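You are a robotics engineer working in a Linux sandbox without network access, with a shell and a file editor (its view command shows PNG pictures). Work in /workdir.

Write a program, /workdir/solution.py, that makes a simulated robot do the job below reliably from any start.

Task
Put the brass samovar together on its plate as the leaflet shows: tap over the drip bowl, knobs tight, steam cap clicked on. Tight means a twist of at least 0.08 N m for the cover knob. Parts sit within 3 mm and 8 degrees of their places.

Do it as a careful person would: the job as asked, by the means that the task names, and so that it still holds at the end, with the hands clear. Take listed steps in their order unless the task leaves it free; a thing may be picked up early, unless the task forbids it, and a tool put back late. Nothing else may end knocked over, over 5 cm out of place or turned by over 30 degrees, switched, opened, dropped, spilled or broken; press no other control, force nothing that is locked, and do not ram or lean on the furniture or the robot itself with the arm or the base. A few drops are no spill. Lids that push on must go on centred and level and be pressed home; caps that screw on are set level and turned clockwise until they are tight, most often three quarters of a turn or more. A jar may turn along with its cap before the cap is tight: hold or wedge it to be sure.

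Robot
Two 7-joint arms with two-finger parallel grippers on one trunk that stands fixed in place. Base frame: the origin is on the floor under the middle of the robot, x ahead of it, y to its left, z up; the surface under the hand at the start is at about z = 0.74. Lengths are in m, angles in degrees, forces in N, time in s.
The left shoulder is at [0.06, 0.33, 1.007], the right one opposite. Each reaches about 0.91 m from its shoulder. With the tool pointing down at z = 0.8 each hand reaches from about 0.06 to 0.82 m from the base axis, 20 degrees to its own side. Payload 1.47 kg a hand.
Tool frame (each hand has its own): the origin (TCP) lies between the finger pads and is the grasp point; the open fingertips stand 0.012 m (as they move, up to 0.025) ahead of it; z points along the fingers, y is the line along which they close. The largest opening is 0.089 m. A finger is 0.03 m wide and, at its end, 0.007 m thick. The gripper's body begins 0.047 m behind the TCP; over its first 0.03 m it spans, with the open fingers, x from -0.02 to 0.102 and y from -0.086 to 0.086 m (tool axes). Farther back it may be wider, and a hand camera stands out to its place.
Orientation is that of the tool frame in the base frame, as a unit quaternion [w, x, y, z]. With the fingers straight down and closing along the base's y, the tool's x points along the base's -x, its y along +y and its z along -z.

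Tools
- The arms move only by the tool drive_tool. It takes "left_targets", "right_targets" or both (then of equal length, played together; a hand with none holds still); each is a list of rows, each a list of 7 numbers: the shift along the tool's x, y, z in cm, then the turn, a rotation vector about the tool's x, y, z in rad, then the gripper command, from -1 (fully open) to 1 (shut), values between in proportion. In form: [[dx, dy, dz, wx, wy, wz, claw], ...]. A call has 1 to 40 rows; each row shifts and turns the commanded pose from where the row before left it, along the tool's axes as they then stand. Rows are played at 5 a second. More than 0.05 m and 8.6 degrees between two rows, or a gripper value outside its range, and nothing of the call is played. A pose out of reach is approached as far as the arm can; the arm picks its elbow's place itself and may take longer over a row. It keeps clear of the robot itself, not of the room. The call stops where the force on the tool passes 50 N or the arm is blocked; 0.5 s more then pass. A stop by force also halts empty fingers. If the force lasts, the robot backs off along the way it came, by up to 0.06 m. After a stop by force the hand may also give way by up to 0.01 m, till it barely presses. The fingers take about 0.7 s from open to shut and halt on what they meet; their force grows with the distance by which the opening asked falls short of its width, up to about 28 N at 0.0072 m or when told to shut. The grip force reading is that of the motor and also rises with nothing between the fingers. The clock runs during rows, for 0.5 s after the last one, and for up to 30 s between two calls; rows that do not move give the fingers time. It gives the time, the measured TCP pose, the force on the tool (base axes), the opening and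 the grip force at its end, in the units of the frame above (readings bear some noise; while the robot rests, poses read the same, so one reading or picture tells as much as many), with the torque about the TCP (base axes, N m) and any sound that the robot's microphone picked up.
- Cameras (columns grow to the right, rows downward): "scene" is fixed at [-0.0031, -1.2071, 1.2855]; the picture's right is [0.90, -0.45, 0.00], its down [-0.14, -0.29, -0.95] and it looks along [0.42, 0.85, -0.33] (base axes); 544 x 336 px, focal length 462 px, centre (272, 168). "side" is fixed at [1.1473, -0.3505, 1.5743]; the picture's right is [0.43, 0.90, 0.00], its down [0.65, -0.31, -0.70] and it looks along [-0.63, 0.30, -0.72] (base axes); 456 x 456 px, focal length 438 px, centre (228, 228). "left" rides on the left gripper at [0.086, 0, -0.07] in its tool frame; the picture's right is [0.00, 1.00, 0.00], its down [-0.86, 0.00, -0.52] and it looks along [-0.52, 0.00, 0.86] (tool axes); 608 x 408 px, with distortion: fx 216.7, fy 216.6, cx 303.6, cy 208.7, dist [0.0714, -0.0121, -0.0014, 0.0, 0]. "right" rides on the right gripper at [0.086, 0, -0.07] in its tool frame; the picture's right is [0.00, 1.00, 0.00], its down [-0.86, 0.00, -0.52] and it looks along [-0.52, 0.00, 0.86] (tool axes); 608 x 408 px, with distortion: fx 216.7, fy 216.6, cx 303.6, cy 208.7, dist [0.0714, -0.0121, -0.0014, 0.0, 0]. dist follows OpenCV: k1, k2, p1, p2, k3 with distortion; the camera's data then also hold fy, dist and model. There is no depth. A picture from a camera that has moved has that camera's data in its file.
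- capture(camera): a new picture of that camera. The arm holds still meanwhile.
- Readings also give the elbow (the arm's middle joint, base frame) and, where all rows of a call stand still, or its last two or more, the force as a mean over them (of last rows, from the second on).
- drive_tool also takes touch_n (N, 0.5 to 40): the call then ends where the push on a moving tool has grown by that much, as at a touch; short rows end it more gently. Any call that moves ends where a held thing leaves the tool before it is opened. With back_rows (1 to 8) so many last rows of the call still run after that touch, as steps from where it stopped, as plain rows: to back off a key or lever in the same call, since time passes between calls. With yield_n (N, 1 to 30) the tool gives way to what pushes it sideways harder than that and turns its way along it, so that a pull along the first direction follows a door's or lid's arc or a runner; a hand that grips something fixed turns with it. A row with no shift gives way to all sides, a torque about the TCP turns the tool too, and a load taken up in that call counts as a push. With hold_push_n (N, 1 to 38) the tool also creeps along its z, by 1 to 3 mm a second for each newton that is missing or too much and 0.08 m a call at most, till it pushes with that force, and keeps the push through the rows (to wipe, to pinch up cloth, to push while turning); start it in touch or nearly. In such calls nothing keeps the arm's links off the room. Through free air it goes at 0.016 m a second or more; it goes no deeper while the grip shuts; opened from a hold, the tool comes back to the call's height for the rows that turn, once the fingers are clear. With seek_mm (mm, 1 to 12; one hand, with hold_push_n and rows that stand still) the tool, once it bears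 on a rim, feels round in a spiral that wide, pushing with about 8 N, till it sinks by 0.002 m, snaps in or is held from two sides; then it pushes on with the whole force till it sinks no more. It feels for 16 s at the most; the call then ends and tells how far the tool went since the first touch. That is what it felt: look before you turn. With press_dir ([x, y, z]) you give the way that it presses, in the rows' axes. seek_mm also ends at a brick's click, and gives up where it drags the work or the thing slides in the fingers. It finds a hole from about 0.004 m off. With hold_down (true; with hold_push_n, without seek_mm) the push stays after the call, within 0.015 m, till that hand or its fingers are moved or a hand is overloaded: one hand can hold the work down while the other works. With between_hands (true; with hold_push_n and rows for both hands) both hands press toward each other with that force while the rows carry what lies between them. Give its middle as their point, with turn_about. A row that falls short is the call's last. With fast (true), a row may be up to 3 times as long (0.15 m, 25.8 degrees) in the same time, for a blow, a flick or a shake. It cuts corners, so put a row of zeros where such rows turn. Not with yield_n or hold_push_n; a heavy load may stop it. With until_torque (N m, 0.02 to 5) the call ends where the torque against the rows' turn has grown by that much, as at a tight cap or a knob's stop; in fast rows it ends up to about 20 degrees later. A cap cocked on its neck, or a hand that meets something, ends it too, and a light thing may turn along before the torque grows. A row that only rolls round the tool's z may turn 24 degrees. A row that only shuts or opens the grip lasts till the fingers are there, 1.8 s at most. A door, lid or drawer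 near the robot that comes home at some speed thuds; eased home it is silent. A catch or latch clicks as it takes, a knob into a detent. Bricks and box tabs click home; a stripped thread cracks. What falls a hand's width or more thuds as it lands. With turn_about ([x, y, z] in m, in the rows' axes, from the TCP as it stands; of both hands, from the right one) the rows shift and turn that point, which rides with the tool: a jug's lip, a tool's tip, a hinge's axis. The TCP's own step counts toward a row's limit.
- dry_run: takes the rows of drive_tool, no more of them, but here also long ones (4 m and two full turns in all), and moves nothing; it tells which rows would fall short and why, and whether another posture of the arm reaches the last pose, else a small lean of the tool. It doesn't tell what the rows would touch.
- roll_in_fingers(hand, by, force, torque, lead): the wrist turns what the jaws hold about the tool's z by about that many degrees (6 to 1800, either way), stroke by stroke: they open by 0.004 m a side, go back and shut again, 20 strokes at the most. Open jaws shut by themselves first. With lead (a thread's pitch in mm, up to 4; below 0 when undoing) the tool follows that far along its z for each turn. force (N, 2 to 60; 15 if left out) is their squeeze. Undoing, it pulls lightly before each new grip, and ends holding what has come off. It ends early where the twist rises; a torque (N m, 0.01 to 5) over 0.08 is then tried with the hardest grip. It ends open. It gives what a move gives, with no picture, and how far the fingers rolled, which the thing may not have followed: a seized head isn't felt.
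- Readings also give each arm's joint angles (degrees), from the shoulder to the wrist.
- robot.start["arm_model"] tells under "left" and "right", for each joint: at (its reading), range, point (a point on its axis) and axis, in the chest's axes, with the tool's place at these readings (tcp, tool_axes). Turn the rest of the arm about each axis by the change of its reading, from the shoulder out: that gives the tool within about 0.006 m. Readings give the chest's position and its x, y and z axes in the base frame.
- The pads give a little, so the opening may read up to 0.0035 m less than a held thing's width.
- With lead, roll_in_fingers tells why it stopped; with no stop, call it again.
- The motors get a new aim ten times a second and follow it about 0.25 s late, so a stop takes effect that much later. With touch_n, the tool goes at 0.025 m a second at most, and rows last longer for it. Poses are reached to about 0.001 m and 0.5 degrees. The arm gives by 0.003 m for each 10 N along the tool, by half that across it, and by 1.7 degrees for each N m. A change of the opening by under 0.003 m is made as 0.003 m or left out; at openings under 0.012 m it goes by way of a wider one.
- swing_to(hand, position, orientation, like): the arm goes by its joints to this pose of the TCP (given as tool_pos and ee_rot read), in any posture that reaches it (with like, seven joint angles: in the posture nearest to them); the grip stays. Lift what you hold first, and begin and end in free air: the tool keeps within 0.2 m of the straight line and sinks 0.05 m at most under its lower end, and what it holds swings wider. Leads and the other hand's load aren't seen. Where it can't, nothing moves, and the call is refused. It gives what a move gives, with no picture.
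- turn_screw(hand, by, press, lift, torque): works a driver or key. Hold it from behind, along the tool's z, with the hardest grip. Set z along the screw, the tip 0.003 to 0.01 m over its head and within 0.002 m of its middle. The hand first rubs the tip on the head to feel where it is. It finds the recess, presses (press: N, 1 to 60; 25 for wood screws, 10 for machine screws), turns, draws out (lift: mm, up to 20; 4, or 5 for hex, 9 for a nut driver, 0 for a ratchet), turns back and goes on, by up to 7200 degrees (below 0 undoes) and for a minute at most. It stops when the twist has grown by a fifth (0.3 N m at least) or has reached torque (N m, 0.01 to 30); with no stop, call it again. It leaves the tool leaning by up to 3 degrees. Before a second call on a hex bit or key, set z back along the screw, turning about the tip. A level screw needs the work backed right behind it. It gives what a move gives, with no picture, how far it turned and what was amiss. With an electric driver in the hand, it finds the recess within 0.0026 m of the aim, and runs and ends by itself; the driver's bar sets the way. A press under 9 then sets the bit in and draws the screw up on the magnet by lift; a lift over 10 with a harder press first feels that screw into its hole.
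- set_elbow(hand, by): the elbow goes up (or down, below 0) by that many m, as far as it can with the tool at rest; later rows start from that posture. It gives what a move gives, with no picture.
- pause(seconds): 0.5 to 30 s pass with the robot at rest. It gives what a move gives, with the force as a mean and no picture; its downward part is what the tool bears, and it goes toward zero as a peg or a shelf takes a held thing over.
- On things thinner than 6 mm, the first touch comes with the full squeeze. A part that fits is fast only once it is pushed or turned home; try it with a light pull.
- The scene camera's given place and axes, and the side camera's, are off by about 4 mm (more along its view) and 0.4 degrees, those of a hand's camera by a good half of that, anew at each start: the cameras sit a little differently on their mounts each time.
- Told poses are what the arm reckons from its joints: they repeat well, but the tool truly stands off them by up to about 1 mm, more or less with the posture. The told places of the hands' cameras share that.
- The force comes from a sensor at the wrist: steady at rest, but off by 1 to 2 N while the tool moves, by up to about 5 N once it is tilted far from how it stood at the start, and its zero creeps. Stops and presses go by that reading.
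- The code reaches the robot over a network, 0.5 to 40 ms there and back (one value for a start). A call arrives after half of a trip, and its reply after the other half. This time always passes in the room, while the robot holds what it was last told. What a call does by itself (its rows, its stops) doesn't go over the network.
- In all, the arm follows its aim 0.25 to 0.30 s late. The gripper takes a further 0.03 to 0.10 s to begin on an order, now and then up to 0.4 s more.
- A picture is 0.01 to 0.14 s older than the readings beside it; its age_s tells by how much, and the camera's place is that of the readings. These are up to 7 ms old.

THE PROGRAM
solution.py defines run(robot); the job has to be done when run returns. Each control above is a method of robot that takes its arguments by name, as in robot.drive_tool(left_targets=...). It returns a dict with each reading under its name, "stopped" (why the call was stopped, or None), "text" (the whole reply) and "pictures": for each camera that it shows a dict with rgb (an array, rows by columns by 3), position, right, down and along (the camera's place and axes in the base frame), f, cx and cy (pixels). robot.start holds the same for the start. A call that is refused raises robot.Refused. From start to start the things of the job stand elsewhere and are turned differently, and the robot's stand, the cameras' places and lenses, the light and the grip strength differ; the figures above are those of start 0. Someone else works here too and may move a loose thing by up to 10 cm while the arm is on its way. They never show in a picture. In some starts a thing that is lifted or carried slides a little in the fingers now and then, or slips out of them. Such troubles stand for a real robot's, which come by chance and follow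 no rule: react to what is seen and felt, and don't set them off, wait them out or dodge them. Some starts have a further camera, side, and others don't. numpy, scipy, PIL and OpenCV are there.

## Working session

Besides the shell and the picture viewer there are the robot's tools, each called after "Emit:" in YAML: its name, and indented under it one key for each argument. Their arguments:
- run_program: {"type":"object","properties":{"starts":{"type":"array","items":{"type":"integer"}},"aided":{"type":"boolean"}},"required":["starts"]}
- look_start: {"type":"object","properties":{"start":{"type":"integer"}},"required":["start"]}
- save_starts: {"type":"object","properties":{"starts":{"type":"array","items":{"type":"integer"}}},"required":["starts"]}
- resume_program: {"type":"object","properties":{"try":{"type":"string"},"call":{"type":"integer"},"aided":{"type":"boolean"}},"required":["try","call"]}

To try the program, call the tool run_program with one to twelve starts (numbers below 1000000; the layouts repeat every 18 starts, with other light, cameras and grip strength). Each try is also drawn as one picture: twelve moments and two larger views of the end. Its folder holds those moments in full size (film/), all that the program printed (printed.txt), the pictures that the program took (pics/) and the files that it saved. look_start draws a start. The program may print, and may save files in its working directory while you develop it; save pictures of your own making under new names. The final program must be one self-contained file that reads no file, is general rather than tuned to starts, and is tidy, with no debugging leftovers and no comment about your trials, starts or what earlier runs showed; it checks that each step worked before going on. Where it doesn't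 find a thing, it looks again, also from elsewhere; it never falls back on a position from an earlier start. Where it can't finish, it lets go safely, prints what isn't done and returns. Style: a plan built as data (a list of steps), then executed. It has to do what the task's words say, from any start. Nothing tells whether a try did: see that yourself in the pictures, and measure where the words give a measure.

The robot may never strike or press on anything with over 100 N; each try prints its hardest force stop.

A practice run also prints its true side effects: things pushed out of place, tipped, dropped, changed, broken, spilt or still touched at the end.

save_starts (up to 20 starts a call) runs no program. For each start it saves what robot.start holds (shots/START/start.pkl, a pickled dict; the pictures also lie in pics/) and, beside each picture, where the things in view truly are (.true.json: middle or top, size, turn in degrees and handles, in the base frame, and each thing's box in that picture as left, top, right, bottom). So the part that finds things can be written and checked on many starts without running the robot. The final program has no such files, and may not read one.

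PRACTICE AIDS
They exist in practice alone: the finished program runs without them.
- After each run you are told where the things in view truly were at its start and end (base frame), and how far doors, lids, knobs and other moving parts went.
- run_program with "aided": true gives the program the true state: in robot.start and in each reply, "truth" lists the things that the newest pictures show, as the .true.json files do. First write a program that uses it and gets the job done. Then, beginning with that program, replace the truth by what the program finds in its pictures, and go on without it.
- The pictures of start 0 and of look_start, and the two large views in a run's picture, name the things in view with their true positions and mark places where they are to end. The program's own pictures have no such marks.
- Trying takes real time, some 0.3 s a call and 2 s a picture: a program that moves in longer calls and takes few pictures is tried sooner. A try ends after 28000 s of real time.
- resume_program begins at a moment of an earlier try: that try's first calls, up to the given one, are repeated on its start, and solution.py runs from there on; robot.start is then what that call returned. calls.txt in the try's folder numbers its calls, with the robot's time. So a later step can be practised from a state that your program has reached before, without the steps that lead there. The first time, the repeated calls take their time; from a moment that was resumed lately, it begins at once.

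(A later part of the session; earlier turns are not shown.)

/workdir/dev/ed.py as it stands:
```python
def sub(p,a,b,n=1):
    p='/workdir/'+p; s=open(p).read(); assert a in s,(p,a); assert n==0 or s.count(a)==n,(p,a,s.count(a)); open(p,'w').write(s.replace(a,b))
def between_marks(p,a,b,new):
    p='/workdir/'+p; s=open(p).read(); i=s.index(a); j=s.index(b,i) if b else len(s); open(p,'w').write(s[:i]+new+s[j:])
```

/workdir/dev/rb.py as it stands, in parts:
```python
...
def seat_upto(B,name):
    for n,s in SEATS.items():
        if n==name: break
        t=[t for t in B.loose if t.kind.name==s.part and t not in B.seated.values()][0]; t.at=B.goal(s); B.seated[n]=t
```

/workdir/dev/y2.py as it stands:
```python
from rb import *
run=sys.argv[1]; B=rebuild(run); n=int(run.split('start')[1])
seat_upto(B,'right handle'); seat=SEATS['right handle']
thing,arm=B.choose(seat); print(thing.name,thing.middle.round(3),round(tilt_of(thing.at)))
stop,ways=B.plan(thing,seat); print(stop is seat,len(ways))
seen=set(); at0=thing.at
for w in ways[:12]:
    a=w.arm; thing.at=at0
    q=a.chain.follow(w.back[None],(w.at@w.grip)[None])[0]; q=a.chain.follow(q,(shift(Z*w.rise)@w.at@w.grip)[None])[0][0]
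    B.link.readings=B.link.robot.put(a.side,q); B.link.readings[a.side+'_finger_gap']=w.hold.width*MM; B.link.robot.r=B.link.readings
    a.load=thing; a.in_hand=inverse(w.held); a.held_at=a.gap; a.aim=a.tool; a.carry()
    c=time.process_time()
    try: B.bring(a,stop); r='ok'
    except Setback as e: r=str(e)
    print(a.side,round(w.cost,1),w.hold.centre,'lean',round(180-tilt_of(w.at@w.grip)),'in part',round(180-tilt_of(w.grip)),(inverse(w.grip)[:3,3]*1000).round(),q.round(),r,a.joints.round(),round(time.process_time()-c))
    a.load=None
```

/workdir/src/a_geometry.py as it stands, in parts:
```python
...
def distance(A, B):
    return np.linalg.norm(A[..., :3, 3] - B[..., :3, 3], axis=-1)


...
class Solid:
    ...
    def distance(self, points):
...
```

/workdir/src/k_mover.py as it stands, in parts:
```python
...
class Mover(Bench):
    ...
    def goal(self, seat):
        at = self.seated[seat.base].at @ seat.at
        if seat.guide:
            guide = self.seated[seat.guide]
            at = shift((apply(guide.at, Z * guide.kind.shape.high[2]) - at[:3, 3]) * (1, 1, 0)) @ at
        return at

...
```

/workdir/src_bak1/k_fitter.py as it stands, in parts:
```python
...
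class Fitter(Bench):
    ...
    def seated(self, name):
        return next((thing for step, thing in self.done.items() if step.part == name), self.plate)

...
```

```bash
cd /workdir/dev; python3 - <<'E'
from ed import *
sub('dev/rb.py',"t=[t for t in B.loose if t.kind.name==s.part and t not in B.seated.values()][0];","t=min([t for t in B.loose if t.kind.name==s.part and t not in B.seated.values()],key=lambda t:9 if t.at is None else distance(t.at,B.goal(s)));")
E
(timeout 250 python3 y2.py 044_start114 > a.txt 2>&1 &); timeout 250 python3 y2.py 044_start115 > b.txt 2>&1; sleep 8; tail -14 a.txt; tail -14 b.txt
```

```text
handle 1 [ 0.382 -0.294  0.757] 44
True 60
left 6.8 (20.7, 0, 26.6) lean 4 in part 40 [-39.  -0.  27.] [  62.   54.    5.   61.   -8.   63. -108.] ok [ 23.   2.   4. 124.  52.  46. -98.] 0
left 6.8 (20.7, 0, 26.6) lean 4 in part 40 [-39.  -0.  27.] [  61.   54.    7.   61.  -10.   64. -107.] ok [ 23.   2.   4. 124.  52.  46. -98.] 0
left 6.8 (20.7, 0, 26.6) lean 4 in part 40 [-39.  -0.  27.] [  61.   54.    7.   61.  -10.   64. -107.] ok [ 23.   2.   4. 124.  52.  46. -98.] 0
left 7.1 (20.7, 0, 26.6) lean 29 in part 15 [-16.  -0.  40.] [ 70.  49.   2.  74. -36.  54. -85.] ok [ 26.   5.   7. 115.  15.  52. -65.] 0
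left 7.1 (20.7, 0, 26.6) lean 29 in part 15 [-16.  -0.  40.] [ 65.  49.   9.  73. -42.  56. -83.] ok [ 26.   5.   7. 115.  15.  52. -65.] 0
left 7.1 (20.7, 0, 26.6) lean 29 in part 15 [-16.  -0.  40.] [ 71.  49.  -0.  74. -34.  54. -86.] ok [ 26.   5.   7. 115.  15.  52. -65.] 0
left 7.2 (20.7, 0, 26.6) lean 29 in part 15 [16.  0. 40.] [ 71.  49.   0.  74. -35.  54.  94.] ok [ 26.   5.   7. 115.  15.  52. 115.] 1
left 7.2 (20.7, 0, 26.6) lean 29 in part 15 [16.  0. 40.] [ 66.  49.   8.  73. -41.  56.  97.] ok [ 26.   5.   7. 115.  15.  52. 115.] 0
left 7.2 (20.7, 0, 26.6) lean 29 in part 15 [16.  0. 40.] [ 72.  49.  -1.  74. -33.  53.  94.] ok [ 26.   5.   7. 115.  15.  52. 115.] 0
left 7.2 (20.7, 0, 26.6) lean 4 in part 40 [-33.  -0.  27.] [  62.   55.    5.   60.   -8.   64. -109.] ok [ 23.   2.   4. 125.  53.  46. -99.] 0
left 7.2 (20.7, 0, 26.6) lean 4 in part 40 [-33.  -0.  27.] [  61.   55.    7.   60.   -9.   64. -108.] ok [ 23.   2.   4. 125.  53.  46. -99.] 0
left 7.2 (20.7, 0, 26.6) lean 4 in part 40 [-33.  -0.  27.] [  61.   55.    7.   60.  -10.   64. -108.] ok [ 23.   2.   4. 125.  53.  46. -99.] 0
handle 1 [ 0.682 -0.366  0.757] 44
True 102
right 6.1 (20.7, 0, 26.6) lean 39 in part 5 [12.  0. 45.] [  8.  31.  -2. 107. -61.  39. 109.] ok [ 17.  17.   5.  96.  -7.  69. -65.] 0
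right 6.1 (20.7, 0, 26.6) lean 39 in part 5 [12.  0. 45.] [  7.  31.  -1. 107. -61.  39. 110.] ok [ 17.  17.   5.  96.  -7.  69. -65.] 0
right 6.1 (20.7, 0, 26.6) lean 34 in part 10 [14.  0. 43.] [  6.  31.  -1. 106. -53.  37. 101.] ok [ 20.  19.   4.  93. -11.  72. -61.] 0
right 6.1 (20.7, 0, 26.6) lean 4 in part 40 [-33.  -0.  27.] [  -2.   36.    2.   92.   -6.   50. -122.] ok [ 33.  34.   2.  77. -33.  95. 130.] 0
right 6.1 (20.7, 0, 26.6) lean 1 in part 45 [-39.  -0.  24.] [  -4.   37.    2.   89.   -1.   55. -126.] ok [ 34.  36.   1.  74. -36.  99. 130.] 0
right 6.2 (20.7, 0, 26.6) lean 34 in part 10 [14.  0. 43.] [ 13.  31. -10. 107. -47.  35.  98.] ok [ 20.  19.   4.  93. -11.  72. -61.] 0
right 6.2 (20.7, 0, 26.6) lean 4 in part 40 [-33.  -0.  27.] [  -6.   36.    6.   92.  -10.   50. -120.] ok [ 33.  34.   2.  77. -33.  95. 130.] 0
right 6.2 (20.7, 0, 26.6) lean 4 in part 40 [-33.  -0.  27.] [   3.   36.   -5.   92.   -1.   50. -125.] ok [ 34.  34.  -1.  77. -32.  94. 129.] 0
right 6.2 (20.7, 0, 26.6) lean 1 in part 45 [-39.  -0.  24.] [  -7.   38.    6.   89.   -4.   55. -124.] ok [ 34.  36.   1.  74. -36.  99. 130.] 0
right 6.2 (20.7, 0, 26.6) lean 1 in part 45 [-39.  -0.  24.] [   1.   37.   -4.   89.    3.   55. -129.] ok [ 36.  36.  -2.  74. -35.  98. 129.] 0
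right 6.3 (20.7, 0, 26.6) lean 29 in part 15 [16.  0. 40.] [  4.  31.  -1. 105. -44.  37.  93.] ok [ 22.  21.   4.  91. -15.  76. -58.] 0
right 6.4 (20.7, 0, 26.6) lean 29 in part 15 [16.  0. 40.] [  2.  31.   2. 105. -46.  38.  94.] ok [ 22.  21.   4.  91. -15.  76. -58.] 0
```

```bash
cd /workdir && cmp solution.py dev/tidy_044.py && echo same && python3 -c "import ast;ast.parse(open('solution.py').read());print('parses')" && wc -l solution.py && grep -nE "open\(|truth|pickle|np\.load|imread|imwrite|\.save\(" solution.py | head -20; sed -n 1,40p solution.py; tail -70 solution.py
```

```text
same
parses
2573 solution.py
"""Puts the brass samovar together.

The parts are found by fitting simple solid models to the pictures of the hands' cameras. PLAN lists the steps and
SEATS tells where each part goes; a Fitter carries the steps out, checks each, and tries again after a setback.
"""
from collections import Counter
from contextlib import suppress
from dataclasses import dataclass
from functools import cache, cached_property, partial
from itertools import product

import cv2
import numpy as np
from scipy import ndimage
from scipy.linalg import block_diag
from scipy.sparse.csgraph import dijkstra
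from scipy.spatial import cKDTree
from scipy.spatial.distance import cdist
from scipy.spatial.transform import Rotation

# ---------------------------------------------------------------- poses (4 x 4, metres)

MM = 0.001
X, Y, Z = np.eye(3)


def unit(v):
    v = np.asarray(v, float)
    return v / np.maximum(np.linalg.norm(v, axis=-1, keepdims=True), 1e-12)


def pose(rotation=None, place=(0, 0, 0)):
    T = np.eye(4)
    if rotation is not None:
        T[:3, :3] = rotation
    T[:3, 3] = place
    return T


def shift(*v):
        arm.claw = 1.0
        stopped = arm.drive(arc, fast=True)
        strained, gripped = twist(), abs(arm.gap - TWIST.width * MM) < 0.003
        arm.set_gap(TWIST.gap)
        strained -= twist()
        if stopped or not gripped or arm.drive(arc[-2::-1], fast=True):
            raise Setback('the knob could not be turned')
        return strained

    def wind(self, arm, axis, angle):
        """Turn a knob in strokes of this angle, in short and uneven ones once it resists; whether it got tight."""
        felt, wound = [0], 0
        while wound < 360 * TURNS:
            sweep = angle if max(felt[-2:]) < 0.6 * TIGHT else 12 + 7 * len(felt) % 30
            felt.append(self.stroke(arm, axis, sweep))
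            wound += sweep
            if sum(twist > 1.25 * TIGHT for twist in felt[-5:]) > 1:
                return True
        return False

    # ---- the whole

    def inspect(self):
        """Look the samovar over from both sides. An outer part that has left its seat is to be put there anew."""
        parts = {name: thing for name, thing in self.seated.items() if name in SEATS}
        points, views = np.concatenate([thing.marks()[::3] for thing in (self.plate, *parts.values())]), []
        for arm in self.arms:
            views += self.look(arm, points, 0.2 + 0.4 * np.ptp(points[:, 2]), (30, 45, 15), views, [self.plate, *parts.values()])
        if borne_out(self.plate, views, self.room.known()) < 0.25:
            self.find_plate(views)
        for name in parts:
            self.follow(name, views, 8)
        bearing = {base for name in parts for base in (SEATS[name].base, SEATS[name].guide)}
        for name, thing in parts.items():
            if name not in bearing and borne_out(thing, views, self.room.known()) < 0.25:
                try:
                    self.check(name, thing, views, SEATS[name].proud)
                except Setback as setback:
                    print(setback)
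                    del self.seated[name]
                    self.done -= {step for step in self.done if name in step}

    def work(self, plan):
        """Carry out the steps in their order, each with some tries; the steps that are left undone."""
        tries = Counter()
        while left := [step for step in plan if step not in self.done]:
            step = left[0]
            if tries[step] == TRIES:
                break
            tries[step] += 1
            try:
                getattr(self, step[0])(*step[1:])
                if all(earlier in self.done for earlier in plan[:plan.index(step)]):
                    self.done.add(step)
                self.tried.clear()
            except Exception as setback:
                print(f"{' '.join(step)}: {setback}")
                if not isinstance(setback, Snag):
                    self.room.snags.clear()
                self.withdraw()
                if plan[0] in self.done:
                    with suppress(Exception):
                        self.inspect()
        self.withdraw()
        return left


def run(robot):
    left = Fitter(robot).work(PLAN)
    print('Not done: ' + ', '.join(' '.join(step) for step in left) if left else 'The samovar is put together.')
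```

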